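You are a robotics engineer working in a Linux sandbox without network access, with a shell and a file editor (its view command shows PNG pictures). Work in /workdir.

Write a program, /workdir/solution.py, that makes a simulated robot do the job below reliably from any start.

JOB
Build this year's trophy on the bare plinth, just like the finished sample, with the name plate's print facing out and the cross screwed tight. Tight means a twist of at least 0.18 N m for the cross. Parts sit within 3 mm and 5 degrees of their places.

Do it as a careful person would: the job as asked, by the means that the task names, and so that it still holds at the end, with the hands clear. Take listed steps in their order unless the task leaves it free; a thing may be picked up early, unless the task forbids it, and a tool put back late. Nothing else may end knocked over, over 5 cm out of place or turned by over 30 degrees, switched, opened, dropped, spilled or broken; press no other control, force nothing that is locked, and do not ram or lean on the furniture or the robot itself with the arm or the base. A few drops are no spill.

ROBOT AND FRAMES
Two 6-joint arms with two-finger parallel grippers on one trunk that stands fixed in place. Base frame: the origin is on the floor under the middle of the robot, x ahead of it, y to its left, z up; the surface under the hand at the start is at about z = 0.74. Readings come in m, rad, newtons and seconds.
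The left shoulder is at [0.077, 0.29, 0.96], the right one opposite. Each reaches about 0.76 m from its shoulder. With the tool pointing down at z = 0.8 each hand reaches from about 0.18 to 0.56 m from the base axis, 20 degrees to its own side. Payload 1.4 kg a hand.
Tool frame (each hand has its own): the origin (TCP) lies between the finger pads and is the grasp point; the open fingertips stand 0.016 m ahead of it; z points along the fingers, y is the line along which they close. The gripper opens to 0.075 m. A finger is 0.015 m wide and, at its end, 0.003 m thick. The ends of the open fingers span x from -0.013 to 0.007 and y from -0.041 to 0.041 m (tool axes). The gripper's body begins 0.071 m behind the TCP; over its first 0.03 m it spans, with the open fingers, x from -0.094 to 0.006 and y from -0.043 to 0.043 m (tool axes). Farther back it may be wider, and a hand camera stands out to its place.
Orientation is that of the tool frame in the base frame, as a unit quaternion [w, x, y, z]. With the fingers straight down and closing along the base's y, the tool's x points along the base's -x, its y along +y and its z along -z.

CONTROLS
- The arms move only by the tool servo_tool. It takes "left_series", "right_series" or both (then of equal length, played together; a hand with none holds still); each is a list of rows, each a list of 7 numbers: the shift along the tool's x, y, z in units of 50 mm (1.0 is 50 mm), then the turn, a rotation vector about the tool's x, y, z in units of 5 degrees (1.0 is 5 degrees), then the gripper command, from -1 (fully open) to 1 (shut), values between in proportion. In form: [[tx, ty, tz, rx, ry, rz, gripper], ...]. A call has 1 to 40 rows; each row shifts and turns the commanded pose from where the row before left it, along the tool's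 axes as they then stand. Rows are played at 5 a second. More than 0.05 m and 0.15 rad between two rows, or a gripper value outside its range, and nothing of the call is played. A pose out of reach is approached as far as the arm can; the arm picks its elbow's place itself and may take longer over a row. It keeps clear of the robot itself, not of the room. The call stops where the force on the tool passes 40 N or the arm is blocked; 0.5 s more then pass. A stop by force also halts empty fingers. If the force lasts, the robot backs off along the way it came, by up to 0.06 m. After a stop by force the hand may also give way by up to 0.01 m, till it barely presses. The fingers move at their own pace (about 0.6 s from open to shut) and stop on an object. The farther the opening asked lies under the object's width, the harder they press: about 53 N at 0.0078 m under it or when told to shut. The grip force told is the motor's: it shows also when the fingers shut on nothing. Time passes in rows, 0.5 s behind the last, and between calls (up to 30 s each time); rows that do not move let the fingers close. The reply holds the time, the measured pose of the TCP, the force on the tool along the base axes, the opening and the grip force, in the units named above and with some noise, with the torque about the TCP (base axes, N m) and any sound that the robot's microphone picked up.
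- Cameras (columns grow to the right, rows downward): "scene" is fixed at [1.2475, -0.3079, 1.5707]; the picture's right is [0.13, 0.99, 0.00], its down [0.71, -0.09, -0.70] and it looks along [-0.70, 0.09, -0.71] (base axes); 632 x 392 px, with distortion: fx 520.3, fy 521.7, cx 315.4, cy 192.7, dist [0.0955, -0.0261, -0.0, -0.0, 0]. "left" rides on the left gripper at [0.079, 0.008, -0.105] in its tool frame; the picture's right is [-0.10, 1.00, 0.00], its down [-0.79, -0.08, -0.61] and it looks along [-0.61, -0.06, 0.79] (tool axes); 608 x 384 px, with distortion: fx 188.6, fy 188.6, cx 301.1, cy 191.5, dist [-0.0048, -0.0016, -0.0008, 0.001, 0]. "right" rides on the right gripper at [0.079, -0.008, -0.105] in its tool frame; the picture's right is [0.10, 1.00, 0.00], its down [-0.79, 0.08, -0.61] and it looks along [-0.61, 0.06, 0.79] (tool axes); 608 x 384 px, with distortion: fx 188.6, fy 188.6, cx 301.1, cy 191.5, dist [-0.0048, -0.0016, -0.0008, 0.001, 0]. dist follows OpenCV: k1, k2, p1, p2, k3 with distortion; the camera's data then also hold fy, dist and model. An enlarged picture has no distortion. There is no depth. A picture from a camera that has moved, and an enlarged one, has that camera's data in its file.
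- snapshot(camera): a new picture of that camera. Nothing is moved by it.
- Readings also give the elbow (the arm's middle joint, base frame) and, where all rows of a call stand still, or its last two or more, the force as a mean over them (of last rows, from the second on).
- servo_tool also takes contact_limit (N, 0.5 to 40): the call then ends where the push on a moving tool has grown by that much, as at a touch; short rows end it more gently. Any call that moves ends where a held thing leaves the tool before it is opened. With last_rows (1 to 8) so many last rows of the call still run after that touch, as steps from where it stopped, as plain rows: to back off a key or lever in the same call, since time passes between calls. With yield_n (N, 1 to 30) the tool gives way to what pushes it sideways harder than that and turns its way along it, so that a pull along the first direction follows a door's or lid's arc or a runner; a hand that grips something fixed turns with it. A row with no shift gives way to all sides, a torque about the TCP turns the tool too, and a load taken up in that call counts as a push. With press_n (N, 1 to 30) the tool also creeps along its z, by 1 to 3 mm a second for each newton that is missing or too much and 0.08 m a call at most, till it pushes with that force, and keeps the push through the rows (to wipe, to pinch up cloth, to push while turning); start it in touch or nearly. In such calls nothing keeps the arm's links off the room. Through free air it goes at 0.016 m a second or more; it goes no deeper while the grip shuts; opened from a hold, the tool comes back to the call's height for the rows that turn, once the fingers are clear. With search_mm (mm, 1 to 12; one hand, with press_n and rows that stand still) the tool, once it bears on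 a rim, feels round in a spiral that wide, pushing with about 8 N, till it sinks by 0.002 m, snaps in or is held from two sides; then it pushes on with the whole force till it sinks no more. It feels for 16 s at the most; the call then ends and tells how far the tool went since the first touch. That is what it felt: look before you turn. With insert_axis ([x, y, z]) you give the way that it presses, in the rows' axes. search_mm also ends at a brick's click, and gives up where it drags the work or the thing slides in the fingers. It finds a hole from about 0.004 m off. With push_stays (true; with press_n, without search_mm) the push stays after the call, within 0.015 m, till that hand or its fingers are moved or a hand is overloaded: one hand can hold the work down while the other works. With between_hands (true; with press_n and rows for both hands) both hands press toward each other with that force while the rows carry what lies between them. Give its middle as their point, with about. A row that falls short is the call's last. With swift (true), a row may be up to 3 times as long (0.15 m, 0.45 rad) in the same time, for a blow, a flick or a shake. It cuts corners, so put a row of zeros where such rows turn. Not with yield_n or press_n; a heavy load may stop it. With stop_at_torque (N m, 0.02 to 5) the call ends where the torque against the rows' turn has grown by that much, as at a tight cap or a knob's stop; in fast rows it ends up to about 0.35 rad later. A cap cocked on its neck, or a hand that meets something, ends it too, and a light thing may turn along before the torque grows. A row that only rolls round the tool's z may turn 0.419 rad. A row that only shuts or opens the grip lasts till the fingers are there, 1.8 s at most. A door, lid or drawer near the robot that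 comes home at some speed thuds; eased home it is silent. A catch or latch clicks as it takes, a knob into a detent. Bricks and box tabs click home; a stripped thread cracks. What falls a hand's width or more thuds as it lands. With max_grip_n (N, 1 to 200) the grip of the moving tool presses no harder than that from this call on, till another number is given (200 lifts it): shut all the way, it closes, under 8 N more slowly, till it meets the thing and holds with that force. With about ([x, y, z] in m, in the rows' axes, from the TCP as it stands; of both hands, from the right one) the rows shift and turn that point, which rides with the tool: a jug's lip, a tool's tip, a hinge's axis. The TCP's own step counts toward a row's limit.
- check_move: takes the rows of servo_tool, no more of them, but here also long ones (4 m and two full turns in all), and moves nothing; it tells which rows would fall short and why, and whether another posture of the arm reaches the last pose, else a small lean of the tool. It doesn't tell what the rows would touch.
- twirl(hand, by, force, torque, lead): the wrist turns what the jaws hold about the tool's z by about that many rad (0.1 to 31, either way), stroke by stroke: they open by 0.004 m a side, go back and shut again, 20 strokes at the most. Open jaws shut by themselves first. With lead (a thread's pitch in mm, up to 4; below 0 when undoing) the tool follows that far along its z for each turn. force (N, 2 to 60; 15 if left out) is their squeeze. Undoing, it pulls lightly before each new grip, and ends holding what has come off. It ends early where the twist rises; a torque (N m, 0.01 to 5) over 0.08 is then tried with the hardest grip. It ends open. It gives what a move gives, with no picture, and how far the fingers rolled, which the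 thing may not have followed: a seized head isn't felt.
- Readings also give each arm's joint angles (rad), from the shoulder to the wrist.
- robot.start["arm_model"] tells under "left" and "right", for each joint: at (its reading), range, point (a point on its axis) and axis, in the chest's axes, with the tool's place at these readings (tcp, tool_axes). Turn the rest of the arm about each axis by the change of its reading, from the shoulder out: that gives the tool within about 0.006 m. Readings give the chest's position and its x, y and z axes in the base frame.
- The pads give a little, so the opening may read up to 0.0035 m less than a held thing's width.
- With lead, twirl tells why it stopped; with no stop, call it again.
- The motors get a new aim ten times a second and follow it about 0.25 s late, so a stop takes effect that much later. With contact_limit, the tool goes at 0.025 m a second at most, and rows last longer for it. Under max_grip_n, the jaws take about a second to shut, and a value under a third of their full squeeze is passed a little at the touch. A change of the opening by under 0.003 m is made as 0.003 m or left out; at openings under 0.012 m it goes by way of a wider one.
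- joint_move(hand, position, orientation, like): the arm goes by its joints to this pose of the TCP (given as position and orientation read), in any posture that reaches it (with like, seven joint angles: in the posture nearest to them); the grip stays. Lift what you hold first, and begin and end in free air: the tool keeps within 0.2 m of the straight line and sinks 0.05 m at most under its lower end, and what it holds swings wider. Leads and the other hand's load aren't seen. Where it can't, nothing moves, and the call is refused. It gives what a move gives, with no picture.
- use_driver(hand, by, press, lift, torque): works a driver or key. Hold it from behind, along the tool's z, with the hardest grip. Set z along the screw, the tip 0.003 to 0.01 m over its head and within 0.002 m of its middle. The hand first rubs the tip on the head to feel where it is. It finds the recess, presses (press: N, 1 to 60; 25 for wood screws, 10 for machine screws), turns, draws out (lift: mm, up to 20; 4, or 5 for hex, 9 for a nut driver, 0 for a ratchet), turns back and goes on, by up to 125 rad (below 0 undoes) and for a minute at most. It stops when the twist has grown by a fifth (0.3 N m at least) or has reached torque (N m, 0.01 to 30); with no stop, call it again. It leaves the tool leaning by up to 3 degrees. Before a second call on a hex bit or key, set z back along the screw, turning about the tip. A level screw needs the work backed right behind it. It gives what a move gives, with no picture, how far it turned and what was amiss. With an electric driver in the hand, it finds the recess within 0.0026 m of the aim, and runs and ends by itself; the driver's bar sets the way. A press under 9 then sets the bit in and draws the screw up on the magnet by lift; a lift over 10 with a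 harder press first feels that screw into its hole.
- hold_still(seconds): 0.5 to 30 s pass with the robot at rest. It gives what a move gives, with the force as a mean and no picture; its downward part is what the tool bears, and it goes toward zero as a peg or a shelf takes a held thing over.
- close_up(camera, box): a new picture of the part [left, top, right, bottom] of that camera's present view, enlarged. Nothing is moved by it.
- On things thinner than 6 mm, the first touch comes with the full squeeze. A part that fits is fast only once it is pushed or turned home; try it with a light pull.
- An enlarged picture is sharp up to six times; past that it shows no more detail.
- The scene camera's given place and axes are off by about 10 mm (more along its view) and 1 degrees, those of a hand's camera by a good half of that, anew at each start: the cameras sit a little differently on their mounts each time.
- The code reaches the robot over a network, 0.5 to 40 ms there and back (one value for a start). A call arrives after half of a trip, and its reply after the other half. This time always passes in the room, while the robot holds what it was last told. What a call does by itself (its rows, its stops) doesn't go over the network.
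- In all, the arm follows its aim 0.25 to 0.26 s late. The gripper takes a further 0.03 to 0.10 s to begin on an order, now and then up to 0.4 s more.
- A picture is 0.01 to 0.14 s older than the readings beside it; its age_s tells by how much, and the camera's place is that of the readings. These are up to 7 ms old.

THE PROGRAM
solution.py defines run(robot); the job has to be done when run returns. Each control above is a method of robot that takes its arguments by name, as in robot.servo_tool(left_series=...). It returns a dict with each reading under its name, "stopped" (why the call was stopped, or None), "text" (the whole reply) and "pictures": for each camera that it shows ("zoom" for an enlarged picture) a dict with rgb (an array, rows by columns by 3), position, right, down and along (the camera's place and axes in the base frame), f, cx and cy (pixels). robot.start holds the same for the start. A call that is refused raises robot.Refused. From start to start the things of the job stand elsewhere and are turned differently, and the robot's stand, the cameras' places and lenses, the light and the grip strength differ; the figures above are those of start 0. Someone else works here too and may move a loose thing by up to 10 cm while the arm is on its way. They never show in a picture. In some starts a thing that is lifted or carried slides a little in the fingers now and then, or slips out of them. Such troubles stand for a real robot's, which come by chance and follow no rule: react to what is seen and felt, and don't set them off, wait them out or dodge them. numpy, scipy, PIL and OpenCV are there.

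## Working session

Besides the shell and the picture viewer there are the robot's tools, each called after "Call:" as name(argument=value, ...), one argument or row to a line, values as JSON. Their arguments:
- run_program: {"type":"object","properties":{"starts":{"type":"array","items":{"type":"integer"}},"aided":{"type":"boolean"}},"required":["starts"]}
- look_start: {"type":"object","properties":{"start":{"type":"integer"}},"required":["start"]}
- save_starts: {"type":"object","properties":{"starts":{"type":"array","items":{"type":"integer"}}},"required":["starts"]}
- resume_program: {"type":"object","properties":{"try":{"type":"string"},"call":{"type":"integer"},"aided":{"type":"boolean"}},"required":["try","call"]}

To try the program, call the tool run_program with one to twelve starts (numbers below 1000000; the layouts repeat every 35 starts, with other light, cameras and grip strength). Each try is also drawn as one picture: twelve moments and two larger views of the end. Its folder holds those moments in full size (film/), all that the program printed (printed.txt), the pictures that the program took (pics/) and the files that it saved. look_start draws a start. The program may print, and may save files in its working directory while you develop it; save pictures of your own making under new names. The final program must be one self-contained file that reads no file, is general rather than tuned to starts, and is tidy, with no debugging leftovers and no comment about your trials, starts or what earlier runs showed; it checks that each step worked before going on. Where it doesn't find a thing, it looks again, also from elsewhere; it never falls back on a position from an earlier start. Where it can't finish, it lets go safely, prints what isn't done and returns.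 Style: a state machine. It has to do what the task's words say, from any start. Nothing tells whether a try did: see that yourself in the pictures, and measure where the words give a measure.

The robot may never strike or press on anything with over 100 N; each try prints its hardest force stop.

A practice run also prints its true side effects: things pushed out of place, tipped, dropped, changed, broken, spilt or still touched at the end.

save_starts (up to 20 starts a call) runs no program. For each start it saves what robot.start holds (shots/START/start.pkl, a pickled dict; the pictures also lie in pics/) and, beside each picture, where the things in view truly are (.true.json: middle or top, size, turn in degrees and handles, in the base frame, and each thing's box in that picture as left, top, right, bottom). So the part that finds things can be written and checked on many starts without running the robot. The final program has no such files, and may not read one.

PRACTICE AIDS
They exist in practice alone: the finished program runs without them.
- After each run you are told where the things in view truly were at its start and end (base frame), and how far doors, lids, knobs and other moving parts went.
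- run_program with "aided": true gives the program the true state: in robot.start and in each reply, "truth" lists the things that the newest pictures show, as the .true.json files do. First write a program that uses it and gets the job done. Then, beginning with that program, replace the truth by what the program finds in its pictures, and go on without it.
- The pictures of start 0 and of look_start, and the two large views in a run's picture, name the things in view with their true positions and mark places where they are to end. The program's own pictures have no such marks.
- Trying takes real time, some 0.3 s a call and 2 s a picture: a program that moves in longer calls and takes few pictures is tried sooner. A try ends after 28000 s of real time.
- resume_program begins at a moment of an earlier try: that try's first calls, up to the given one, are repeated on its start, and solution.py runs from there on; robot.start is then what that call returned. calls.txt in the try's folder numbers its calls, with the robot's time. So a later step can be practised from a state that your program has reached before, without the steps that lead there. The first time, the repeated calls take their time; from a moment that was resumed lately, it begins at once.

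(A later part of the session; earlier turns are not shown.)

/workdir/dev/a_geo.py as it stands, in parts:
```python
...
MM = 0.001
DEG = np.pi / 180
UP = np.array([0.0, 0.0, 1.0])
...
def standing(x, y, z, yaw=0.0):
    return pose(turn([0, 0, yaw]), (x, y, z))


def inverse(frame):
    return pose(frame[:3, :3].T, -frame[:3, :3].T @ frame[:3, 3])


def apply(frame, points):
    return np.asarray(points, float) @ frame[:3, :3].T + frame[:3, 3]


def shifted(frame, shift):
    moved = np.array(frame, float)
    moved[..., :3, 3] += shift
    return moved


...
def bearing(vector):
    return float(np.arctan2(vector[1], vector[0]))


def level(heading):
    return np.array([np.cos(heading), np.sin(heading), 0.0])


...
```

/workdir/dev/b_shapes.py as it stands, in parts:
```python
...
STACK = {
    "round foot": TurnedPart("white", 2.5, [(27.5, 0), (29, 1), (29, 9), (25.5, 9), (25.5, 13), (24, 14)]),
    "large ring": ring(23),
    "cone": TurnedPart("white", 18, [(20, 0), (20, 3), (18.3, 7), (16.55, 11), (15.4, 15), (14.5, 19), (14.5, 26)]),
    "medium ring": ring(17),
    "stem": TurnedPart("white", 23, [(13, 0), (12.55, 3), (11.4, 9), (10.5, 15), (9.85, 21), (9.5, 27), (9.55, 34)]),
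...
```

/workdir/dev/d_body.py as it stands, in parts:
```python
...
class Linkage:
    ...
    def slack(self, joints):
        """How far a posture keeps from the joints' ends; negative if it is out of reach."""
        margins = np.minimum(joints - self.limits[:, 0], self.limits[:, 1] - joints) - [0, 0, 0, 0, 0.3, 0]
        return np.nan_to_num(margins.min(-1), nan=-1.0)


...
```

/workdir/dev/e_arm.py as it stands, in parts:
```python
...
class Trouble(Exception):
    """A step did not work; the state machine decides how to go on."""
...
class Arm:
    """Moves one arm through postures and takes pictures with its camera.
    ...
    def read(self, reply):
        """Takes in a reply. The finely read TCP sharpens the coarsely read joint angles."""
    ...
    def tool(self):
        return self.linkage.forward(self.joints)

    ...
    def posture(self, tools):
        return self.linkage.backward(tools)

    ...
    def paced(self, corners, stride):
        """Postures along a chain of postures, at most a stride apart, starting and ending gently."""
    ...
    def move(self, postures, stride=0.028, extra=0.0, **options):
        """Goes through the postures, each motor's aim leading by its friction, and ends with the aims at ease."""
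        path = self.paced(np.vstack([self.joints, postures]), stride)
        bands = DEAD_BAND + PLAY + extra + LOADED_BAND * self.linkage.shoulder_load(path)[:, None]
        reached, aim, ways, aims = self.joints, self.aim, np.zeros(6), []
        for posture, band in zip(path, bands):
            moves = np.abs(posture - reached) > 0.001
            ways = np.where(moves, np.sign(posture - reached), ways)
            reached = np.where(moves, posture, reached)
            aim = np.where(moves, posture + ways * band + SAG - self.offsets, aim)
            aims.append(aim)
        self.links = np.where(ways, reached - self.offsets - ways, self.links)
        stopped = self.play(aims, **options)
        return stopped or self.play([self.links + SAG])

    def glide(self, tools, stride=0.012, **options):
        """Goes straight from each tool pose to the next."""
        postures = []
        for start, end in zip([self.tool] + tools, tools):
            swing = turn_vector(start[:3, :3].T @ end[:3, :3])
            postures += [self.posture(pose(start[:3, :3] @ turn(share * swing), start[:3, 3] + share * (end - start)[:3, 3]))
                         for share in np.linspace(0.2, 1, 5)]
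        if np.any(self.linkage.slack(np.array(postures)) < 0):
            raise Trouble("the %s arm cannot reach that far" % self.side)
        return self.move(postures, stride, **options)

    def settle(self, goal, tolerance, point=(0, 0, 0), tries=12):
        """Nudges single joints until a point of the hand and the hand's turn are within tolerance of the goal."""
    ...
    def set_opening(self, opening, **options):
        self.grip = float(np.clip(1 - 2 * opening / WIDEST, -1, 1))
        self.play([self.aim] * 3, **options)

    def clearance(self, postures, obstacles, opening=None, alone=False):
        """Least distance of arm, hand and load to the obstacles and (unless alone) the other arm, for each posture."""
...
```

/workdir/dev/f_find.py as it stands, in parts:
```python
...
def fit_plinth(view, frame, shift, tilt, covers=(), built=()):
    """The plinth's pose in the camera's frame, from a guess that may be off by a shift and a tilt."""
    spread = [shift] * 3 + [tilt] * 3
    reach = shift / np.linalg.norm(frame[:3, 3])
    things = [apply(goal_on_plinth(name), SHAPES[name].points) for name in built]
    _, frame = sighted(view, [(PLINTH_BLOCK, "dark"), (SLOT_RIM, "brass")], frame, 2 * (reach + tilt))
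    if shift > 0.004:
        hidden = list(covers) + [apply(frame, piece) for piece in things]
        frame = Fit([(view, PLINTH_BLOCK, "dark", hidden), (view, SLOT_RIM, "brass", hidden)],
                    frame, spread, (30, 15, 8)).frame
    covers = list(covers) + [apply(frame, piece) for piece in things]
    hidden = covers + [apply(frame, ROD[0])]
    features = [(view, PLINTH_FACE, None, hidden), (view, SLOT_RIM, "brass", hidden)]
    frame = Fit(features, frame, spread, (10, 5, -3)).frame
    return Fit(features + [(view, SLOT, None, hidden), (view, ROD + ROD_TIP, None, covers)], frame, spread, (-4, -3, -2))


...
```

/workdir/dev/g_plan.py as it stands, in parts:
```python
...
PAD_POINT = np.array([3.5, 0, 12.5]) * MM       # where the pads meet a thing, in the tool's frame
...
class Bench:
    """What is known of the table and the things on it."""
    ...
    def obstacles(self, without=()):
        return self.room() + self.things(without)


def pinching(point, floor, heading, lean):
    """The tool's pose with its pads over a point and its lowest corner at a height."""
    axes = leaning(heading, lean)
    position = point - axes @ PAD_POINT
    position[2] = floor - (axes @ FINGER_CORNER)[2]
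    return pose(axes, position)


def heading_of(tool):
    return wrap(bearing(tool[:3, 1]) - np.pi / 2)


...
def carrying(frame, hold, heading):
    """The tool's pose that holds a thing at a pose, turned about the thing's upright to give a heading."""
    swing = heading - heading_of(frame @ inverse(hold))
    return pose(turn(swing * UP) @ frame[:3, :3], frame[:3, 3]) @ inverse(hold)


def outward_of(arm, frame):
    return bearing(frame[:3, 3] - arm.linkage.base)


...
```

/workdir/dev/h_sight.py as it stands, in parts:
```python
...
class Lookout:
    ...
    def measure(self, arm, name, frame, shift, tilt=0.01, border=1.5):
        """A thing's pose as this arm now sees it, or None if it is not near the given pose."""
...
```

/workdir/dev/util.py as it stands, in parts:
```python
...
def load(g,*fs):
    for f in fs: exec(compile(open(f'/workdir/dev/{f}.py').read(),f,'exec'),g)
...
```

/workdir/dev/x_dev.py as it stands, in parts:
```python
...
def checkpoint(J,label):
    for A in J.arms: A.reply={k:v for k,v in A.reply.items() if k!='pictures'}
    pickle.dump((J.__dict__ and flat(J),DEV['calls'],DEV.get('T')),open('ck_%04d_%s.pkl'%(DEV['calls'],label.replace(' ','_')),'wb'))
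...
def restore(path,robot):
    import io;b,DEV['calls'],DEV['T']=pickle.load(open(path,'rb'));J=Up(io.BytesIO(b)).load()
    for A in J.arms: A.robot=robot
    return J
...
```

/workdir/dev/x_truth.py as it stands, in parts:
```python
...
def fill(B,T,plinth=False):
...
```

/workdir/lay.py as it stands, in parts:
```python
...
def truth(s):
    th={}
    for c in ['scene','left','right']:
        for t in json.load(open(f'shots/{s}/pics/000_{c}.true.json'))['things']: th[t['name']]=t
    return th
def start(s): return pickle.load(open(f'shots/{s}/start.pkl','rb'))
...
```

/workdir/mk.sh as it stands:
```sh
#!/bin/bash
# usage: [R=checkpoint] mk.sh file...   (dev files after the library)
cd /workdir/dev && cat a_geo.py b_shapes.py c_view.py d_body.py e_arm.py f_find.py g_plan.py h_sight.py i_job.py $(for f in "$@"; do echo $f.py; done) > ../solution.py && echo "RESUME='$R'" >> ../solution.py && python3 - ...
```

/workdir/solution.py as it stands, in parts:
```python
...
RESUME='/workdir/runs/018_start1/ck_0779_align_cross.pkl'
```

```bash
cd /workdir && cat dev/h_sight.py dev/i_job.py dev/x_truth.py dev/x_dev.py dev/e10.py dev/e11.py; cat sh.py; cat runs/019_start1/printed.txt | head -60
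```

```text
# ---------------------------------------------------------------- looking about

class Lookout:
    """Finds out where the hands and the things truly are."""

    def __init__(self, arms, bench):
        self.arms, self.bench = arms, bench
        self.random = np.random.default_rng(1)

    def rest_posture(self, arm, variant=0):
        sign = np.sign(arm.linkage.base[1])
        heading, lean, x, y = ((-0.15, 0.35, 0.26, 0.31), (-0.5, 0.45, 0.29, 0.22), (0.1, 0.15, 0.25, 0.27))[variant % 3]
        return arm.posture(pose(leaning(sign * heading, lean), (x, sign * y, self.bench.table + 0.32)))

    def rest(self, arm, obstacles):
        if np.abs(arm.joints - self.rest_posture(arm)).max() > 0.1:
            arm.go(self.rest_posture(arm), obstacles)

    def viewpoints(self, arm, points, obstacles, low, high, count=1500, opaque=()):
        """Random postures with the TCP between two corners that are clear of the obstacles and show the points."""
        places = self.random.uniform(low, high, (count, 3))
        towards = points.mean(0) - places
        headings = np.arctan2(towards[:, 1], towards[:, 0]) + self.random.uniform(-0.8, 0.8, count)
        tools = np.array([pose(leaning(heading, lean), place)
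                          for place, heading, lean in zip(places, headings, self.random.uniform(0, 1.1, count))])
        postures = arm.posture(tools)
        postures = postures[arm.linkage.slack(postures) > 0.12]
        postures = postures[arm.sees(postures, points, opaque, alone=True)] if len(postures) else postures
        return postures[arm.clearance(postures, obstacles) > 0.03] if len(postures) else postures

    def measure_hand(self, arm, calibration):
        for variant in range(3):
            arm.go(self.rest_posture(arm, variant), self.bench.unknown())
            view = arm.look(apply(arm.tool, block((7,), (-45, 45), (16, -20))))
            fit = fit_fingers(view, arm.opening, arm.mount)
            note('fingers',fit.support,fit.error,twist(inverse(arm.mount)@inverse(fit.frame))/MM)
            if fit.support > 0.8:
                return calibration.add_fingers(arm, fit)
        raise Trouble("the %s fingers were not found in their camera's picture" % arm.side)

    def find_plinth(self, calibration):
        for variant in (1, 2, 0):
            for arm in self.arms:
                arm.go(self.rest_posture(arm, variant), self.bench.unknown())
                wide = arm.look(apply(arm.camera, block((-900, 900), (-900, 900), (100,))))
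                for place in dark_blocks(wide, self.bench.table)[:3]:
                    fit = first_plinth_fit(arm.look(place + PLINTH_POINTS, 1.8), place)
                    note('first',place,fit and fit.support)
                    if fit:
                        return calibration.add_plinth(arm, fit)
        raise Trouble("the bare plinth was not found")

    def calibrate(self):
        """Looks at the plinth from many postures to learn how each arm's readings are off."""
        bench, obstacles = self.bench, self.bench.unknown()
        for arm in self.arms:
            self.rest(arm, obstacles)
        calibration = Calibration(self.arms, bench.table)
        for arm in self.arms:
            self.measure_hand(arm, calibration)
        self.find_plinth(calibration)
        for arm in self.arms:
            self.rest(arm.other, obstacles)
            used = [arm.joints]
            near, far = np.sort(np.sign(arm.linkage.base[1]) * np.array([-0.1, 0.4]))
            postures = self.viewpoints(arm, apply(calibration.plinth, PLINTH_POINTS), obstacles,
                                       (0.2, near, bench.table + 0.2), (0.55, far, bench.table + 0.38), 3000)
            for _ in range(14):
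                if calibration.agreeing(arm) >= 7:
                    break
                apart = np.linalg.norm(postures[:, None] - used, axis=2).min(1)
                used.append(postures[np.argsort(apart)[int(len(apart) * (0.5 if len(used) < 2 else 0.95))]])
                arm.go(used[-1], obstacles)
                doubt = 1 / (1 + calibration.agreeing(arm))
                view = arm.look(apply(calibration.plinth, PLINTH_POINTS), 1.25 + 0.7 * doubt)
                fit = fit_plinth(view, inverse(arm.camera) @ calibration.plinth, 0.015 * doubt, 0.04 * doubt)
                note(arm.side,fit.support,twist(inverse(calibration.plinth)@arm.camera@fit.frame)/MM)
                if fit.support > 0.7:
                    calibration.add_plinth(arm, fit)
            else:
                raise Trouble("the sightings of the plinth disagree")
        bench.plinth = calibration.plinth
        bench.table = bench.plinth[2, 3] - PLINTH_HEIGHT
        note('cal',calibration.values/MM,np.linalg.norm(calibration.misses(calibration.values)[24:-1].reshape(-1, 6), axis=1))

    def measure(self, arm, name, frame, shift, tilt=0.01, border=1.5):
        """A thing's pose as this arm now sees it, or None if it is not near the given pose."""
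        shape = SHAPES[name]
        view = arm.look(apply(frame, shape.corners + np.sign(shape.corners - shape.middle) * shift), border)
        fit = fit_thing(view, shape, inverse(arm.camera) @ frame, shift, tilt, 
                        arm.finger_covers() + self.bench.covers(arm.camera, name, frame[:3, 3]))
        note('measure',name,fit.support,twist(inverse(frame)@arm.camera@fit.frame)/MM,fit=(shape.pieces,fit.frame))
        return arm.camera @ fit.frame if fit.support > 0.6 else None

    def watch_rod(self, watcher, carrier, postures):
        """Puts the watcher where it sees the rod from the carrier's side. Returns the plinth's pose in its camera."""
        bench = self.bench
        tip = apply(bench.plinth, ROD_LENGTH * UP)
        points = np.vstack([apply(bench.plinth, PLINTH_POINTS), tip - 0.02 * UP, tip + circle(0.025, 0.02, 6)])
        choices = self.viewpoints(watcher, points, bench.obstacles(), tip + [-0.25, -0.3, -0.02], tip + [0.1, 0.3, 0.15], 8000)
        choices = choices[(watcher.apart(choices, carrier, postures) > 0.035) & watcher.sees(choices, points[:-6])]
        if not len(choices):
            raise Trouble("the %s arm finds no place to watch the rod from" % watcher.side)
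        sights = tip - (watcher.linkage.forward(choices) @ watcher.mount)[:, :3, 3]
        lengths, heading = np.linalg.norm(sights, axis=1), heading_of(carrier.linkage.forward(postures[0]))
        costs = (np.abs(np.abs(wrap(np.arctan2(sights[:, 1], sights[:, 0]) - heading)) - np.pi / 2) * 3
                 + np.abs(np.arcsin(-sights[:, 2] / lengths) - 20 * DEG) * 3 + lengths * 8)
        note('watch',len(choices),costs.min(),sights[np.argmin(costs)],heading/DEG)
        watcher.go(choices[np.argmin(costs)], bench.obstacles())
        return self.measure_plinth(watcher)

    def measure_plinth(self, arm):
        bench = self.bench
        view = arm.look(apply(bench.plinth, PLINTH_POINTS), 1.3)
        fit = fit_plinth(view, inverse(arm.camera) @ bench.plinth, 0.006, 0.015, arm.finger_covers(), bench.built)
        note('plinth',fit.support,twist(inverse(bench.plinth)@arm.camera@fit.frame)/MM,fit=(PLINTH_FACE,fit.frame))
        if fit.support < 0.6:
            raise Trouble("the plinth is not where it was")
        return fit.frame

# ---------------------------------------------------------------- the job

CARRYING_GRIP = 30          # newtons


class Job:
    def __init__(self, robot):
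        self.arms = [Arm(robot, side) for side in ("left", "right")]
        self.arms[0].other, self.arms[1].other = self.arms[::-1]
        self.bench = Bench()
        self.lookout = Lookout(self.arms, self.bench)
        self.name = self.arm = self.hold = None       # the thing in hand, that hand, and the thing's pose in it

    def pick(self):
        bench, name = self.bench, self.name
        frame = bench.loose[name]
        grasp = plan_grasps(self.arms, bench, name, frame)[0]
        arm = self.arm = grasp.arm
        self.lookout.rest(arm.other, bench.obstacles())
        arm.set_opening(grasp.opening)
        note('pick',name,arm.side,lean_of(frame@inverse(grasp.hold))/DEG,heading_of(frame@inverse(grasp.hold))/DEG,grasp.cost)
        arm.go(arm.posture(shifted(frame @ inverse(grasp.hold), APPROACH * UP)), bench.obstacles())
        for shift, lift in ((0.012, 0.004), (0.003, 0.0)):
            seen = self.lookout.measure(arm, name, frame, shift, 0.01 if name in STACK else 0.03)
            if seen is None and lift:
                raise Trouble("the %s is not where it was" % name)
            seen = frame if seen is None else seen
            frame = shifted(frame, seen[:3, 3] - frame[:3, 3]) if name in STACK else seen
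            goal = shifted(frame @ inverse(grasp.hold), lift * UP)
            if lift:
                arm.glide([shifted(goal, 0.03 * UP), goal])
            else:
                note('settle',arm.settle(goal, (0.0012, 0.0012, 0.0007), PAD_POINT),(goal[:3,3]-arm.tool[:3,3])/MM)
        arm.set_opening(0, max_grip_n=CARRYING_GRIP)
        self.hold = inverse(arm.tool) @ frame
        self.hold[1, 3] -= apply(self.hold, SHAPES[name].middle)[1]
        note('closed',arm.opening/MM,arm.reply[arm.side+'_finger_force'])
        del bench.loose[name]
        arm.glide([shifted(arm.tool, APPROACH * UP)])
        self.check_hold(0.003)

    def check_hold(self, shift):
        arm, shape = self.arm, SHAPES[self.name]
        seen = self.lookout.measure(arm, self.name, arm.tool @ self.hold, shift, 0.04, 1.1)
        if seen is None:
            raise Trouble("the %s is not in the hand" % self.name)
        self.hold = inverse(arm.tool) @ seen
        arm.load = np.c_[apply(self.hold, shape.middle)[None], np.linalg.norm(shape.points - shape.middle, axis=1).max()]

    def sight(self, seen_plinth):
        """Where the rod's tip and the held part are, as the carrying arm reckons places, from both cameras."""
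        arm, watcher, shape, bench = self.arm, self.arm.other, SHAPES[self.name], self.bench
        part = arm.tool @ self.hold
        lowest = STACK_HEIGHTS.get(self.name, STACK_HEIGHTS['crown'])
        region = np.vstack([apply(part, shape.corners), apply(bench.plinth, [[0, 0, max(lowest, 0.12)]])])
        planes = []
        for looker in (arm, watcher):
            view, into = looker.look(region, 1.3), inverse(looker.camera)
            covers = [apply(into @ arm.tool, piece) for piece in fingers(arm.opening)] + looker.finger_covers()
            fit = fit_thing(view, shape, into @ part, 0.002 if looker is arm else 0.006, 0.03, covers)
            covers += [apply(fit.frame, shape.points)]
            plinth, doubt = (seen_plinth, 0.003) if looker is watcher else (into @ bench.plinth, 0.008)
            if self.name in STACK:
                rod = fit_rod(view, plinth, lowest, doubt, covers)
            else:
                rod = fit_tip(view, plinth, doubt, covers)
            normal = unit(np.cross(rod.frame[:3, 2], rod.frame[:3, 3]))
            note(looker.side,fit.support,twist(inverse(into@part)@fit.frame)/MM,'rod',rod.support,normal@fit.frame[:3,3]/MM,normal@fit.frame[:3,2]/DEG,fit=(shape.pieces,fit.frame),fit2=(ROD if self.name in STACK else ROD_TIP,rod.frame))
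            if fit.support < 0.5 or rod.support < 0.35:
                raise Trouble("the %s or the rod was not found in the %s picture" % (self.name, looker.side))
            planes.append(np.r_[looker.camera[:3, :3] @ normal, normal @ fit.frame[:3, 3], normal @ fit.frame[:3, 2]])
            if looker is arm:
                part = looker.camera @ fit.frame
                self.hold = inverse(arm.tool) @ part
        planes = np.array(planes)
        offset, tilt = np.linalg.solve(planes[:, :2], planes[:, 3:]).T
        ray, camera = inverse(seen_plinth)[:3, :3] @ fit.frame[:3, 3], inverse(seen_plinth)[:3, 3]
        height = camera[2] + ray[2] * ((offset - camera[:2]) @ ray[:2]) / (ray[:2] @ ray[:2]) - ROD_LENGTH
        note('sight',offset/MM,height/MM,'tilt',tilt/DEG)
        return pose(turn([tilt[1], -tilt[0], 0]) @ part[:3, :3], part[:3, 3] - np.r_[offset, height]), np.r_[offset, height]

    def align(self, aside):
        arm, bench, name = self.arm, self.bench, self.name
        tip = bench.plinth @ pose(None, ROD_LENGTH * UP)
        tool = carrying(tip, self.hold, outward_of(arm, tip) + aside)
        postures = arm.posture(np.array([shifted(tool, lift * UP) for lift in (0.02, 0.06, -0.04, -0.1)]))
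        arm.go(arm.posture(shifted(tool, 0.04 * UP)), bench.obstacles())
        seen_plinth = self.lookout.watch_rod(arm.other, arm, postures[arm.linkage.slack(postures) > 0])
        arm.glide([shifted(tool, 0.012 * UP)])
        for attempt in range(6):
            tip, offset = self.sight(seen_plinth)
            entry = arm.posture(tip @ inverse(self.hold))
            drop = -arm.linkage.jacobian(entry, tip[:3, 3])[2, 1]
            shoulder = np.eye(6)[1] / drop
            hover = arm.linkage.forward(entry - 0.004 * shoulder)
            miss = apply(hover, self.hold[:3, 3]) - apply(arm.tool, self.hold[:3, 3])
            note('miss',miss/MM)
            if np.hypot(*miss[:2]) < 0.0006 and abs(miss[2]) < 0.003:
                break
            note('settle',arm.settle(hover, (0.0004, 0.0004, 0.0015), self.hold[:3, 3]))
        return seen_plinth, offset, shoulder

    def thread(self):
        arm, bench, name = self.arm, self.bench, self.name
        seen_plinth, offset, shoulder = self.align(0.0)
        before = arm.tool @ self.hold
        arm.move(arm.joints + (offset[2] + 0.008) * shoulder, 0.003)
        note('entered',((arm.tool@self.hold)[:3,3]-before[:3,3])/MM,arm.force)
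        tip, offset = self.sight(seen_plinth)
        if offset[2] > -0.003:
            raise Trouble("the %s did not go on the rod" % name)
        depths = np.arange(offset[2], STACK_HEIGHTS[name] - ROD_LENGTH, -0.002)
        tools = np.array([shifted(tip, depth * UP) for depth in depths]) @ inverse(self.hold)
        postures = arm.posture(tools)
        arm.load = None
        free = (arm.linkage.slack(postures) > 0.03) & (arm.clearance(postures, bench.obstacles(STACK)) > 0.002)
        count = int(np.argmin(np.r_[free, False]))
        note('lower to',depths[count-1]/MM,'of',depths[-1]/MM)
        note(arm.move(postures[:count], 0.006),(tools[count-1][:3,3]-arm.tool[:3,3])/MM,arm.force)
        arm.set_opening(arm.opening + 0.012)
        arm.glide([shifted(arm.tool, -0.05 * level(heading_of(arm.tool)) + 0.01 * UP)])
        bench.built.append(name)
        self.lookout.measure(arm.other, name, arm.other.camera @ seen_plinth @ goal_on_plinth(name), 0.003)

def true_frame(n,t,table=.74):
    x,y,z=t['centre'];yaw=t['yaw']*DEG
    if n=='cross': return standing(x,y,z+table-.74,yaw)@pose(turn([t['tilt']*DEG,0,0]))@pose(None,(0,0,-.02))
    if n=='name plate': return standing(x,y,table+.003,yaw+np.pi/2)
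    if n=='holder': return standing(x,y,table,yaw+np.pi/2)
    if n in('bare plinth','finished trophy'): return standing(x,y,table+.03,yaw+np.pi/2)@pose(None,(.008,0,0))
    return standing(x,y,table)
def fill(B,T,plinth=False):
    P=true_frame('bare plinth',T['bare plinth'])
    if plinth: B.plinth=P
    d=B.plinth[:3,3]-P[:3,3]
    for n,t in T.items():
        if n in SHAPES and n not in B.built: B.loose[n]=shifted(true_frame(n,t),d)
    if 'holder' not in B.loose and 'name plate' in T: B.loose['holder']=shifted(true_frame('holder',T['name plate']),d)
    B.sample=true_frame('finished trophy',T['finished trophy']) if 'finished trophy' in T else shifted(P,(.3,.08,0))
    B.ends=P[1,3]-.66,P[1,3]+.6
    B.clutter=[prism(P[0,3]+.225,P[1,3]+.29,.785,.04,.08),prism(P[0,3]+.37,P[1,3]-.49,.93,radius=.06)]

import pickle,os,time,traceback
np.set_printoptions(precision=2,suppress=True,linewidth=200)
DEV=dict(calls=0,shots=[],t0=time.time())
class Counted:
    def __init__(s,r): s.r=r;s.start=r.start;s.Refused=r.Refused
    def __getattr__(s,n):
        def f(**k):
            DEV['calls']+=1;x=getattr(s.r,n)(**k)
            if x.get('stopped') or 'sound' in x['text'].lower(): print('   !',DEV['calls'],x.get('stopped'),[l for l in x['text'].split('\n') if 'sound' in l.lower()])
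            for t in x.get('truth',()): DEV.setdefault('T',{})[t['name']]=t
            return x
        return f
    def __reduce__(s): return (int,())
def note(*a,shot=None,**k):
    if shot:
        A,p=shot;DEV['shots'].append(dict(pic={k:v for k,v in p.items() if k!='rgb'},jpg=cv2.imencode('.png',p['rgb'])[1],side=A.side,links=A.links,camera=A.camera,mount=A.mount,w=A.opening,call=DEV['calls'],colour=A.table_colour,fits=[],notes=[]));return
    text=' '.join('%.2f'%x if isinstance(x,float) else str(x) for x in a)
    if k and DEV['shots']: DEV['shots'][-1]['fits']+=list(k.values());DEV['shots'][-1]['notes'].append(text)
    if a: print('%d[%d]'%(DEV['calls'],len(DEV['shots'])-1),text,flush=True)
def checkpoint(J,label):
    for A in J.arms: A.reply={k:v for k,v in A.reply.items() if k!='pictures'}
    pickle.dump((J.__dict__ and flat(J),DEV['calls'],DEV.get('T')),open('ck_%04d_%s.pkl'%(DEV['calls'],label.replace(' ','_')),'wb'))
class Pk(pickle.Pickler):
    def persistent_id(s,o): return o.__name__ if isinstance(o,type) and globals().get(o.__name__) is o and o.__module__==__name__ else None
class Up(pickle.Unpickler):
    def persistent_load(s,n): return globals()[n]
def flat(J):
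    import io;b=io.BytesIO();Pk(b).dump(J);return b.getvalue()
def restore(path,robot):
    import io;b,DEV['calls'],DEV['T']=pickle.load(open(path,'rb'));J=Up(io.BytesIO(b)).load()
    for A in J.arms: A.robot=robot
    return J
def run(robot):
    robot=Counted(robot);DEV['T']={t['name']:t for t in robot.start.get('truth',())}
    try: main(robot)
    except Exception: traceback.print_exc()
    pickle.dump(DEV['shots'],open('shots.pkl','wb'));print('real time %.0f'%(time.time()-DEV['t0']))
def main(robot):
    steps=[(k,n) for n in STACK for k in('pick','thread')]+[('pick','cross')]
    if RESUME:
        J=restore(RESUME,robot);label=RESUME.split('/')[-1][8:-4].replace('_',' ');steps=steps[[k+' '+n for k,n in steps].index(label):]
    else:
        J=Job(robot);J.lookout.calibrate();B=J.bench
        for A in J.arms: J.lookout.rest(A,B.unknown());robot.snapshot(camera=A.side)
        fill(B,DEV['T'])
    for k,n in steps:
        J.name=n;checkpoint(J,k+' '+n);getattr(J,k)()
    checkpoint(J,'align cross')
    J.aligned=J.align(.5)
    checkpoint(J,'start cross')
def tr(robot,A,n='cross'):
    r=robot.snapshot(camera='scene');T={t['name']:t for t in r['truth']}
    for k in(n,'bare plinth'):
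        t=T.get(k);print('   truth',k,t and (t['centre'],t['yaw'],t['tilt'],t['foot_top_z']))
def main(robot):
    J=restore(RESUME,robot);A=J.arm;B=J.bench
    tip=B.plinth@pose(None,ROD_LENGTH*UP);hs=np.arange(-90,91,10)*DEG
    Q=A.posture(np.array([carrying(tip,J.hold,outward_of(A,tip)+h) for h in hs]))
    print(A.linkage.slack(Q),A.clearance(Q,B.obstacles(['rod','crown']),alone=True))
    seen,offset,shoulder=J.align(.5);J.aligned=seen,offset,shoulder
    checkpoint(J,'start cross')
    before=A.tool@J.hold
    A.move(A.joints+(offset[2]+0.007)*shoulder,0.003)
    note('entered',((A.tool@J.hold)[:3,3]-before[:3,3])/MM,A.force)
    tip,offset=J.sight(seen);tr(robot,A)
    J.lookout.rest(A.other,B.obstacles())
    J.tip=tip;J.offset=offset
    checkpoint(J,'stroke cross')
    h0=heading_of(A.tool)
    for k in range(1,6):
        tools=np.array([carrying(shifted(tip,(offset[2]-.002-.002*a/360)*UP),J.hold,h0-a*DEG) for a in np.linspace(k*20-18,k*20,10)])
        A.move(A.posture(tools),.006)
        note('turn',(heading_of(A.tool)-h0)/DEG,((A.tool@J.hold)[:3,3]-tip[:3,3])/MM,A.force,A.reply[A.side+'_ft_torque']);tr(robot,A)
        A.other.look(apply(tip,CROSS.corners)-[0,0,.01],1.2)
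    print(A.reply['text'])
    checkpoint(J,'stroked cross')
import sys;sys.path[:0]=['/workdir/dev']
from util import *
load(globals(),'a_geo','b_shapes','c_view')
# sh.py run idx... : overlay of stored fits
r=sorted(glob.glob('runs/%s*'%sys.argv[1]))[-1] if '/' not in sys.argv[1] else sys.argv[1]
S=pickle.load(open(r+'/shots.pkl','rb'));ims=[]
import os;sc=float(os.environ.get('S',.8))
idx=[j for a in sys.argv[2:] for j in (range(int(a.split(':')[0]),int(a.split(':')[1])+1) if ':' in a else [int(a)])]
for i in idx:
    s=S[i];rgb=cv2.imdecode(s['jpg'],1);v=View(dict(s['pic'],rgb=rgb));im=np.ascontiguousarray(rgb[:,:,::-1])
    for k,(pcs,G) in enumerate(s['fits']):
        for u in v.project(apply(G,outline(v,pcs,G,spacing=6)[0])): cv2.circle(im,(int(u[0]*8),int(u[1]*8)),7,[(0,255,0),(255,255,0),(255,0,255)][k%3],-1,cv2.LINE_AA,3)
    im=cv2.resize(im[::-1,::-1],None,fx=sc,fy=sc,interpolation=cv2.INTER_AREA);cv2.putText(im,'%d %s %s'%(i,s['side'],(s['notes'] or [''])[0][:30]),(4,14),0,.45,(0,255,255));ims.append(im)
tile(ims,int(os.environ.get('N',4)))
[-1.   -1.94 -1.88 -0.23 -0.05  0.16  0.21  0.2   0.19  0.19  0.19  0.2   0.21  0.16 -0.05 -0.23 -1.88 -1.94 -1.  ] [ nan 0.04 0.04 0.04 0.04 0.04 0.04 0.04 0.04 0.04 0.04 0.04 0.04 0.04 0.04 0.04 0.04 0.04  nan]
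781[-1] watch 292 2.88 [ 0.27 -0.12 -0.12] 70.26
784[0] plinth 1.00 [ 0.22 -3.23  0.5  -7.09  2.8  -2.59]
787[1] tip 0.69 0.95 [-0.28 -0.07  0.39  0.   -0.02  0.  ]
787[1] right 1.00 [-0.04 -0.34  0.08 -8.56 -1.9   9.82] rod 0.95 3.93 -0.91
788[2] tip 0.77 0.00 [0. 0. 0. 0. 0. 0.]
788[2] left 0.96 [ 1.66  2.65 -0.15  5.72 10.55  0.08] rod 0.77 -2.04 0.15
788[2] sight [-4.28 -0.36] 7.08 tilt [ 0.89 -0.22]
788[2] miss [ 4.52  0.38 -3.05]
806[2] settle 9
807[3] tip 0.74 0.75 [-0.06 -0.    0.06  0.   -0.    0.  ]
807[3] right 0.99 [ -0.12  -0.65   0.02 -14.68   6.78   5.53] rod 0.75 0.34 0.67
808[4] tip 0.86 0.00 [0. 0. 0. 0. 0. 0.]
808[4] left 0.92 [3.45 1.22 0.16 6.77 6.94 0.63] rod 0.86 -0.20 -1.30
808[4] sight [-0.37 -0.06] 4.13 tilt [-1.01 -0.99]
808[4] miss [ 0.61  0.08 -0.1 ]
810[4] settle 1
811[5] tip 0.74 0.79 [-0.13  0.03  0.   -0.   -0.01  0.  ]
811[5] right 0.98 [ 0.   -0.14  0.04 -2.66  0.    0.9 ] rod 0.79 0.26 0.81
812[6] tip 0.89 0.00 [0. 0. 0. 0. 0. 0.]
812[6] left 0.94 [ 3.38  1.33 -0.51  9.3   9.78 -0.15] rod 0.89 -0.17 -1.36
812[6] sight [-0.29 -0.06] 3.84 tilt [-1.16 -0.98]
812[6] miss [0.52 0.08 0.19]
814[6] entered [ 0.05  0.05 -5.4 ] [-1.3 -2.5  0.1]
815[7] tip 0.76 0.00 [0. 0. 0. 0. 0. 0.]
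815[7] right 0.91 [ 0.06  0.23 -0.02  5.39 -1.94  4.53] rod 0.76 0.21 0.22
816[8] tip 0.92 0.00 [0. 0. 0. 0. 0. 0.]
816[8] left 0.94 [ 3.01  1.27 -1.63 11.02  3.14 -0.53] rod 0.92 -0.50 -0.50
816[8] sight [-0.34 -0.39] -2.59 tilt [-0.35 -0.4 ]
   truth cross ([0.378, -0.01, 0.958], 161.0, 0, [0.938, 0.978])
   truth bare plinth ([0.37, -0.01, 0.84], -90.0, 0, [0.74, 0.94])
821[8] turn -19.77 [-0.51  0.15 -2.67] [-0.8 -2.  -0.1] [-0.07, 0.1, -0.01]
   truth cross ([0.378, -0.01, 0.958], 141.0, 0, [0.938, 0.978])
   truth bare plinth ([0.37, -0.01, 0.84], -90.0, 0, [0.74, 0.94])
825[9] turn -39.87 [-0.76  0.21 -2.33] [-2.1 -3.  -0.5] [0.0, 0.04, 0.02]
   truth cross ([0.378, -0.01, 0.958], 121.0, 0, [0.938, 0.978])
   truth bare plinth ([0.37, -0.01, 0.84], -90.0, 0, [0.74, 0.94])
829[10] turn -60.46 [-0.81  0.15 -2.67] [-1.3 -1.7  0.7] [0.06, 0.1, 0.04]
   truth cross ([0.378, -0.01, 0.958], 100.0, 0, [0.938, 0.978])
   truth bare plinth ([0.37, -0.01, 0.84], -90.0, 0, [0.74, 0.939])
833[11] turn -80.51 [-1.25 -0.3  -3.33] [-0.7 -1.4  0.3] [0.05, 0.14, 0.03]
   truth cross ([0.378, -0.01, 0.958], 80.0, 0, [0.937, 0.978])
   truth bare plinth ([0.37, -0.01, 0.84], -90.0, 0, [0.74, 0.939])
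Traceback (most recent call last):
  File "solution.py", line 1384, in run
    try: main(robot)
         ~~~~^^^^^^^
  File "solution.py", line 1408, in main
    A.move(A.posture(tools),.006)
    ~~~~~~^^^^^^^^^^^^^^^^^^^^^^^
  File "solution.py", line 616, in move
    return stopped or self.play([self.links + SAG])
                      ~~~~~~~~~^^^^^^^^^^^^^^^^^^^^
  File "solution.py", line 582, in play
    reply = self.robot.servo_tool(**{self.side + "_series": np.array(rows).tolist()}, **options)
  File "solution.py", line 1357, in f
    DEV['calls']+=1;x=getattr(s.r,n)(**k)
                      ~~~~~~~~~~~~~~^^^^^
```

```bash
cd /workdir && cat dev/t28.py dev/util.py lay.py; tail -5 runs/019_start1/calls.txt; ls runs/019_start1 runs/019_start1/film; python3 - <<'E'
import pickle
s=pickle.load(open('/workdir/shots/1/start.pkl','rb'))
print(s['arm_model']['left']['range'])
E
```

```text
from util import *
import lay
def note(*a,**k): pass
load(globals(),'a_geo','b_shapes','c_view','d_body','e_arm','f_find','g_plan','x_truth')
class R: pass
for s in range(35):
    T=lay.truth(s)
    if 'bare plinth' not in T: continue
    r=R();r.start=lay.start(s);arms=[Arm(r,x) for x in('left','right')];B=Bench();fill(B,T,True);out=[]
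    t0=time.time()
    for n in ['name plate',*STACK,'cross']:
        g=plan_grasps(arms,B,n,B.loose[n])
        if not g: out.append(n[:7]+':NONE')
        else:
            t=B.loose[n]@inverse(g[0].hold);out.append('%s%s%.0f'%('' if g[0].direct else '*',g[0].arm.side[0],lean_of(t)/DEG)+('(%.0f)'%(g[0].cost%20) if g[0].cost%20>4 else ''))
        del B.loose[n];B.built.append(n)
    print(s,' '.join(out),'%.1fs'%(time.time()-t0))
import sys,pickle,time,glob; sys.path[:0]=['/workdir','/workdir/dev']
def load(g,*fs):
    for f in fs: exec(compile(open(f'/workdir/dev/{f}.py').read(),f,'exec'),g)
import numpy as np, cv2
np.set_printoptions(precision=4,suppress=True,linewidth=200)
def tile(ims,n,out='v/a.png'):
    ims=list(ims);H=max(i.shape[0] for i in ims);W=max(i.shape[1] for i in ims)
    ims=[cv2.copyMakeBorder(i,0,H-i.shape[0],0,W-i.shape[1],0) for i in ims]
    while len(ims)%n: ims.append(ims[0]*0)
    cv2.imwrite(out,np.vstack([np.hstack(ims[i:i+n]) for i in range(0,len(ims),n)]))
def crop(rgb,u,size=380,label='',flip=True,pad=10,centre=None,r=None):
    c=(u.min(0)+u.max(0))/2 if centre is None else np.array(centre); r=r or np.abs(u-c).max()+pad; s=size/2/r*(-1 if flip else 1)
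    im=cv2.warpAffine(np.ascontiguousarray(rgb[:,:,::-1]).astype(np.uint8),np.array([[s,0,size/2-s*c[0]],[0,s,size/2-s*c[1]]]),(size,size),flags=cv2.INTER_CUBIC)
    for a in size/2+s*(u-c): cv2.circle(im,(int(a[0]*8),int(a[1]*8)),5,(0,255,0),-1,cv2.LINE_AA,3)
    cv2.putText(im,label,(4,14),0,.45,(0,255,255));return im
import json,pickle,sys,numpy as np
def truth(s):
    th={}
    for c in ['scene','left','right']:
        for t in json.load(open(f'shots/{s}/pics/000_{c}.true.json'))['things']: th[t['name']]=t
    return th
def start(s): return pickle.load(open(f'shots/{s}/start.pkl','rb'))
if __name__=='__main__':
  for s in range(35):
    th=truth(s); d=start(s); p=d['pictures']['scene']
    g=lambda n:(th[n]['centre'][:2],th[n]['yaw']) if n in th else None
    P=[t for n,t in th.items() if n not in('bare plinth','finished trophy','sample sign','plate holder')]
    far=max(min(np.hypot(t['centre'][0]-.06,t['centre'][1]-y) for y in(.3,-.3)) for t in P)
    near=min(min(np.hypot(t['centre'][0]-.06,t['centre'][1]-y) for y in(.3,-.3)) for t in P)
    md=min(np.hypot(a['centre'][0]-b['centre'][0],a['centre'][1]-b['centre'][1]) for a in P for b in P if a is not b)
    print(s,len(P),'pl',g('bare plinth'),'np',g('name plate'),'cr',g('cross'),th['cross']['tilt'],'tr',g('finished trophy'),'far %.2f near %.2f md %.3f'%(far,near,md),'tilts',{t['tilt'] for t in P},'z',th['round foot']['foot_top_z'][0],np.round(p['position'],1),p['f'])
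832 846.9 s servo_tool
833 847.6 s servo_tool
834 847.6 s snapshot
835 847.6 s close_up
836 851.4 s servo_tool
runs/019_start1:
calls.txt
ck_0812_start_cross.pkl
ck_0819_stroke_cross.pkl
film
film.png
pics
printed.txt
shots.pkl
solution.py

runs/019_start1/film:
00_539s.png
01_568s.png
02_630s.png
03_664s.png
04_699s.png
05_737s.png
06_817s.png
07_826s.png
08_834s.png
09_839s.png
10_848s.png
11_851s.png
[[-2.58309, 3.01942], [-1.53589, 2.05949], [0.0, 0.0], [0.03491, 3.05433], [-1.53589, 1.53589], [0.03491, 3.10669], [-2.05949, 2.05949]]
```

```bash
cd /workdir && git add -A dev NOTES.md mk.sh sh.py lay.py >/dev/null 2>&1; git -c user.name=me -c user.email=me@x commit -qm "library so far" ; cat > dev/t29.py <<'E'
from util import *
import lay
def note(*a,**k): pass
load(globals(),'a_geo','b_shapes','c_view','d_body','e_arm','f_find','g_plan','x_truth')
class R: pass
hs=np.arange(-120,121,2)*DEG
for s in range(0,35):
    T=lay.truth(s)
    if 'bare plinth' not in T: continue
    r=R();r.start=lay.start(s);arms=[Arm(r,x) for x in('left','right')];B=Bench();fill(B,T,True);out=[]
    B.built=list(STACK);B.loose={}
    top=apply(B.plinth,.200*UP)
    for A in arms:
      o=[]
      for lean in (35,45,55,70,90):
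        Q=A.posture(np.array([pinching(top,top[2],outward_of(A,B.plinth)+h,lean*DEG) for h in hs]))
        ok=A.linkage.slack(Q)>.07
        ok[ok]=A.clearance(Q[ok],B.obstacles(['rod','crown']),.03,alone=True)>.01 if ok.any() else []
        o.append('%4.0f..%-3.0f'%(hs[ok].min()/DEG,hs[ok].max()/DEG) if ok.any() else '   none  ')
      out.append(' '.join(o))
    print('%2d'%s,B.plinth[:2,3].round(2),' | '.join(out))
E
cd dev && cd .. && PYTHONPATH=dev python3 dev/t29.py
```

```text
bash: git: command not found
Traceback (most recent call last):
  File "/workdir/dev/t29.py", line 1, in <module>
    from util import *
  File "/workdir/dev/util.py", line 4, in <module>
    import numpy as np, cv2
ModuleNotFoundError: No module named 'cv2'
```

```bash
cd /workdir && echo $PYTHONPATH; python3 dev/t29.py
```

```text
 0 [ 0.53 -0.01]  -26..26   -50..50   -60..60   -62..62   -48..48  |  -36..36   -54..54   -62..62   -62..62   -48..48 
 1 [ 0.38 -0.01]  -74..74   -76..76   -76..76   -58..58   -44..44  |  -76..76   -76..76   -76..76   -56..56   -44..44 
 2 [ 0.48 -0.11]    none    -40..40   -52..52   -62..62   -50..50  |  -72..72   -74..74   -74..74   -58..58   -44..44 
 3 [ 0.43 -0.11]  -36..36   -54..54   -62..62   -62..62   -48..48  |  -80..80   -78..78   -76..76   -56..56   -42..42 
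 4 [0.43 0.09]  -78..78   -78..78   -76..76   -56..56   -42..42  |  -46..46   -58..58   -66..66   -60..60   -48..48 
 5 [ 0.48 -0.01]  -54..54   -64..64   -68..68   -60..60   -48..48  |  -60..60   -66..66   -70..70   -60..60   -46..46 
 6 [ 0.43 -0.06]  -58..58   -66..66   -68..68   -60..60   -48..48  |  -76..76   -76..76   -76..76   -58..58   -44..44 
 7 [ 0.53 -0.01]  -26..26   -50..50   -60..60   -62..62   -48..48  |  -36..36   -54..54   -62..62   -62..62   -48..48 
 8 [0.43 0.04]  -74..74   -74..74   -74..74   -58..58   -44..44  |  -62..62   -68..68   -70..70   -60..60   -46..46 
10 [0.48 0.09]  -70..70   -72..72   -74..74   -58..58   -46..46  |  -12..12   -46..46   -56..56   -62..62   -50..50 
11 [ 0.43 -0.01]  -68..68   -72..72   -72..72   -60..60   -46..46  |  -70..70   -72..72   -74..74   -58..58   -46..46 
12 [0.48 0.09]  -70..70   -72..72   -74..74   -58..58   -46..46  |  -12..12   -46..46   -56..56   -62..62   -50..50 
13 [ 0.43 -0.11]  -36..36   -54..54   -62..62   -62..62   -48..48  |  -80..80   -78..78   -76..76   -56..56   -42..42 
14 [ 0.38 -0.06]  -68..68   -72..72   -72..72   -58..58   -46..46  |  -82..82   -80..80   -78..78   -56..56   -42..42 
15 [0.38 0.04]  -80..80   -78..78   -76..76   -56..56   -42..42  |  -70..70   -74..74   -74..74   -58..58   -46..46 
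16 [0.43 0.09]  -78..78   -78..78   -76..76   -56..56   -42..42  |  -46..46   -58..58   -66..66   -60..60   -48..48 
17 [ 0.38 -0.01]  -74..74   -76..76   -76..76   -58..58   -44..44  |  -76..76   -76..76   -76..76   -56..56   -44..44 
18 [ 0.53 -0.11]    none    -10..10   -40..40   -56..56   -50..50  |  -60..60   -68..68   -70..70   -60..60   -46..46 
19 [ 0.43 -0.11]  -36..36   -54..54   -62..62   -62..62   -48..48  |  -80..80   -78..78   -76..76   -56..56   -42..42 
20 [0.48 0.04]  -64..64   -70..70   -72..72   -60..60   -46..46  |  -44..44   -58..58   -64..64   -62..62   -48..48 
21 [ 0.43 -0.11]  -36..36   -54..54   -62..62   -62..62   -48..48  |  -80..80   -78..78   -76..76   -56..56   -42..42 
22 [ 0.48 -0.01]  -54..54   -64..64   -68..68   -60..60   -48..48  |  -60..60   -66..66   -70..70   -60..60   -46..46 
23 [ 0.48 -0.06]  -34..34   -54..54   -62..62   -62..62   -48..48  |  -66..66   -70..70   -72..72   -60..60   -46..46 
24 [ 0.43 -0.01]  -68..68   -72..72   -72..72   -60..60   -46..46  |  -70..70   -72..72   -74..74   -58..58   -46..46 
25 [0.43 0.04]  -74..74   -74..74   -74..74   -58..58   -44..44  |  -62..62   -68..68   -70..70   -60..60   -46..46 
26 [ 0.43 -0.11]  -36..36   -54..54   -62..62   -62..62   -48..48  |  -80..80   -78..78   -76..76   -56..56   -42..42 
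27 [ 0.43 -0.06]  -58..58   -66..66   -68..68   -60..60   -48..48  |  -76..76   -76..76   -76..76   -58..58   -44..44 
28 [ 0.43 -0.06]  -58..58   -66..66   -68..68   -60..60   -48..48  |  -76..76   -76..76   -76..76   -58..58   -44..44 
29 [ 0.53 -0.06]    none    -36..36   -52..52   -62..62   -50..50  |  -52..52   -62..62   -68..68   -60..60   -48..48 
30 [0.43 0.04]  -74..74   -74..74   -74..74   -58..58   -44..44  |  -62..62   -68..68   -70..70   -60..60   -46..46 
32 [ 0.48 -0.01]  -54..54   -64..64   -68..68   -60..60   -48..48  |  -60..60   -66..66   -70..70   -60..60   -46..46 
33 [0.48 0.09]  -70..70   -72..72   -74..74   -58..58   -46..46  |  -14..14   -46..46   -56..56   -62..62   -50..50 
34 [ 0.43 -0.11]  -36..36   -54..54   -62..62   -62..62   -48..48  |  -80..80   -78..78   -76..76   -56..56   -42..42 
```

```bash
cd /workdir && python3 - <<'E'
import re
p='dev/f_find.py';s=open(p).read()
s=s.replace('''    spread = [shift] * 3 + [tilt] * 3
    middle = apply(guess, shape.middle)''','''    spread = [shift] * 3 + [*np.broadcast_to(tilt, 3)]
    middle = apply(guess, shape.middle)''')
open(p,'w').write(s)
p='dev/e_arm.py';s=open(p).read()
s=s.replace('''        path = self.paced(np.vstack([self.joints, postures]), stride)
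''','''        if np.any(self.linkage.slack(np.array(postures)) < -0.02):
            raise Trouble("the %s arm cannot reach that far" % self.side)
        path = self.paced(np.vstack([self.joints, postures]), stride)
''')
s=s.replace('''        if np.any(self.linkage.slack(np.array(postures)) < 0):
            raise Trouble("the %s arm cannot reach that far" % self.side)
        return self.move(postures, stride, **options)''','''        return self.move(postures, stride, **options)''')
open(p,'w').write(s)
E
cat > dev/e12.py <<'E'
def tr(robot,A,n='cross'):
    r=robot.snapshot(camera='scene');T={t['name']:t for t in r['truth']}
    print('      truth',[(t['centre'],t['yaw'],t['tilt'],t['foot_top_z']) for t in (T.get(n),T.get('bare plinth')) if t])
    return T
def main(robot):
    J=restore(RESUME,robot);A=J.arm;B=J.bench;tip,offset=J.tip,J.offset
    out=outward_of(A,tip);h0=heading_of(A.tool)
    tools=np.array([carrying(shifted(tip,(offset[2]-.0015-.002*(h0-h)/2/np.pi)*UP),J.hold,h) for h in np.linspace(h0,out-38*DEG,20)])
    A.move(A.posture(tools),.006)
    note('turn',(heading_of(A.tool)-h0)/DEG,((A.tool@J.hold)[:3,3]-tip[:3,3])/MM,A.force,A.reply[A.side+'_ft_torque']);print(tr(robot,A)['cross'])
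    cross=A.tool@J.hold;cross=standing(*cross[:3,3],bearing(cross[:3,0]))
    A.set_opening(.045);A.load=None
    A.glide([shifted(A.tool,-.03*level(heading_of(A.tool))+.02*UP)]);tr(robot,A)
    A.set_opening(.026)
    def grip(c,h,lift=0): return pinching(c[:3,3],c[2,3]+.033+lift,h,55*DEG)
    def look(h):
        nonlocal cross
        seen=J.lookout.measure(A,'cross',cross,.003,(.01,.01,.1))
        return seen
    B.built.append('cross')
    for k in range(11):
        hs=out+55*DEG-(out+55*DEG-bearing(cross[:3,0]))%(np.pi/2);he=out-45*DEG
        if k==0: A.glide([grip(cross,heading_of(A.tool),.02)])
        A.move(A.posture(np.array([grip(cross,h,.004) for h in np.linspace(heading_of(A.tool),hs,20)])),.02)
        seen=look(hs);cross=shifted(cross,seen[:3,3]-cross[:3,3])
        note('settle',A.settle(grip(cross,hs),(.001,.001,.0007),PAD_POINT))
        A.set_opening(0,max_grip_n=200);note('closed',A.opening/MM,A.reply[A.side+'_finger_force'],A.force,A.reply[A.side+'_ft_torque'])
        hold=inverse(A.tool)@cross;h0=heading_of(A.tool);marks=np.linspace(h0,he,4 if k<5 else 7)
        for a,b in zip(marks,marks[1:]):
            A.move(A.posture(np.array([carrying(shifted(cross,-.002*(h0-h)/2/np.pi*UP),hold,h) for h in np.linspace(a,b,8)[1:]])),.006)
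            note('turn',k,(heading_of(A.tool)-h0)/DEG,((A.tool@hold)[:3,3]-cross[:3,3])/MM,A.force,A.reply[A.side+'_ft_torque'],A.opening/MM);T=tr(robot,A)
        cross=A.tool@hold;cross=standing(*cross[:3,3],bearing(cross[:3,0]))
        A.set_opening(.026);look(he);tr(robot,A)
        J.cross=cross;checkpoint(J,'stroke %d'%k)
        if abs(T['bare plinth']['yaw']+90)>10: break
E
R=/workdir/runs/019_start1/ck_0819_stroke_cross.pkl ./mk.sh x_truth x_dev e12
```

```text
(no output)
```

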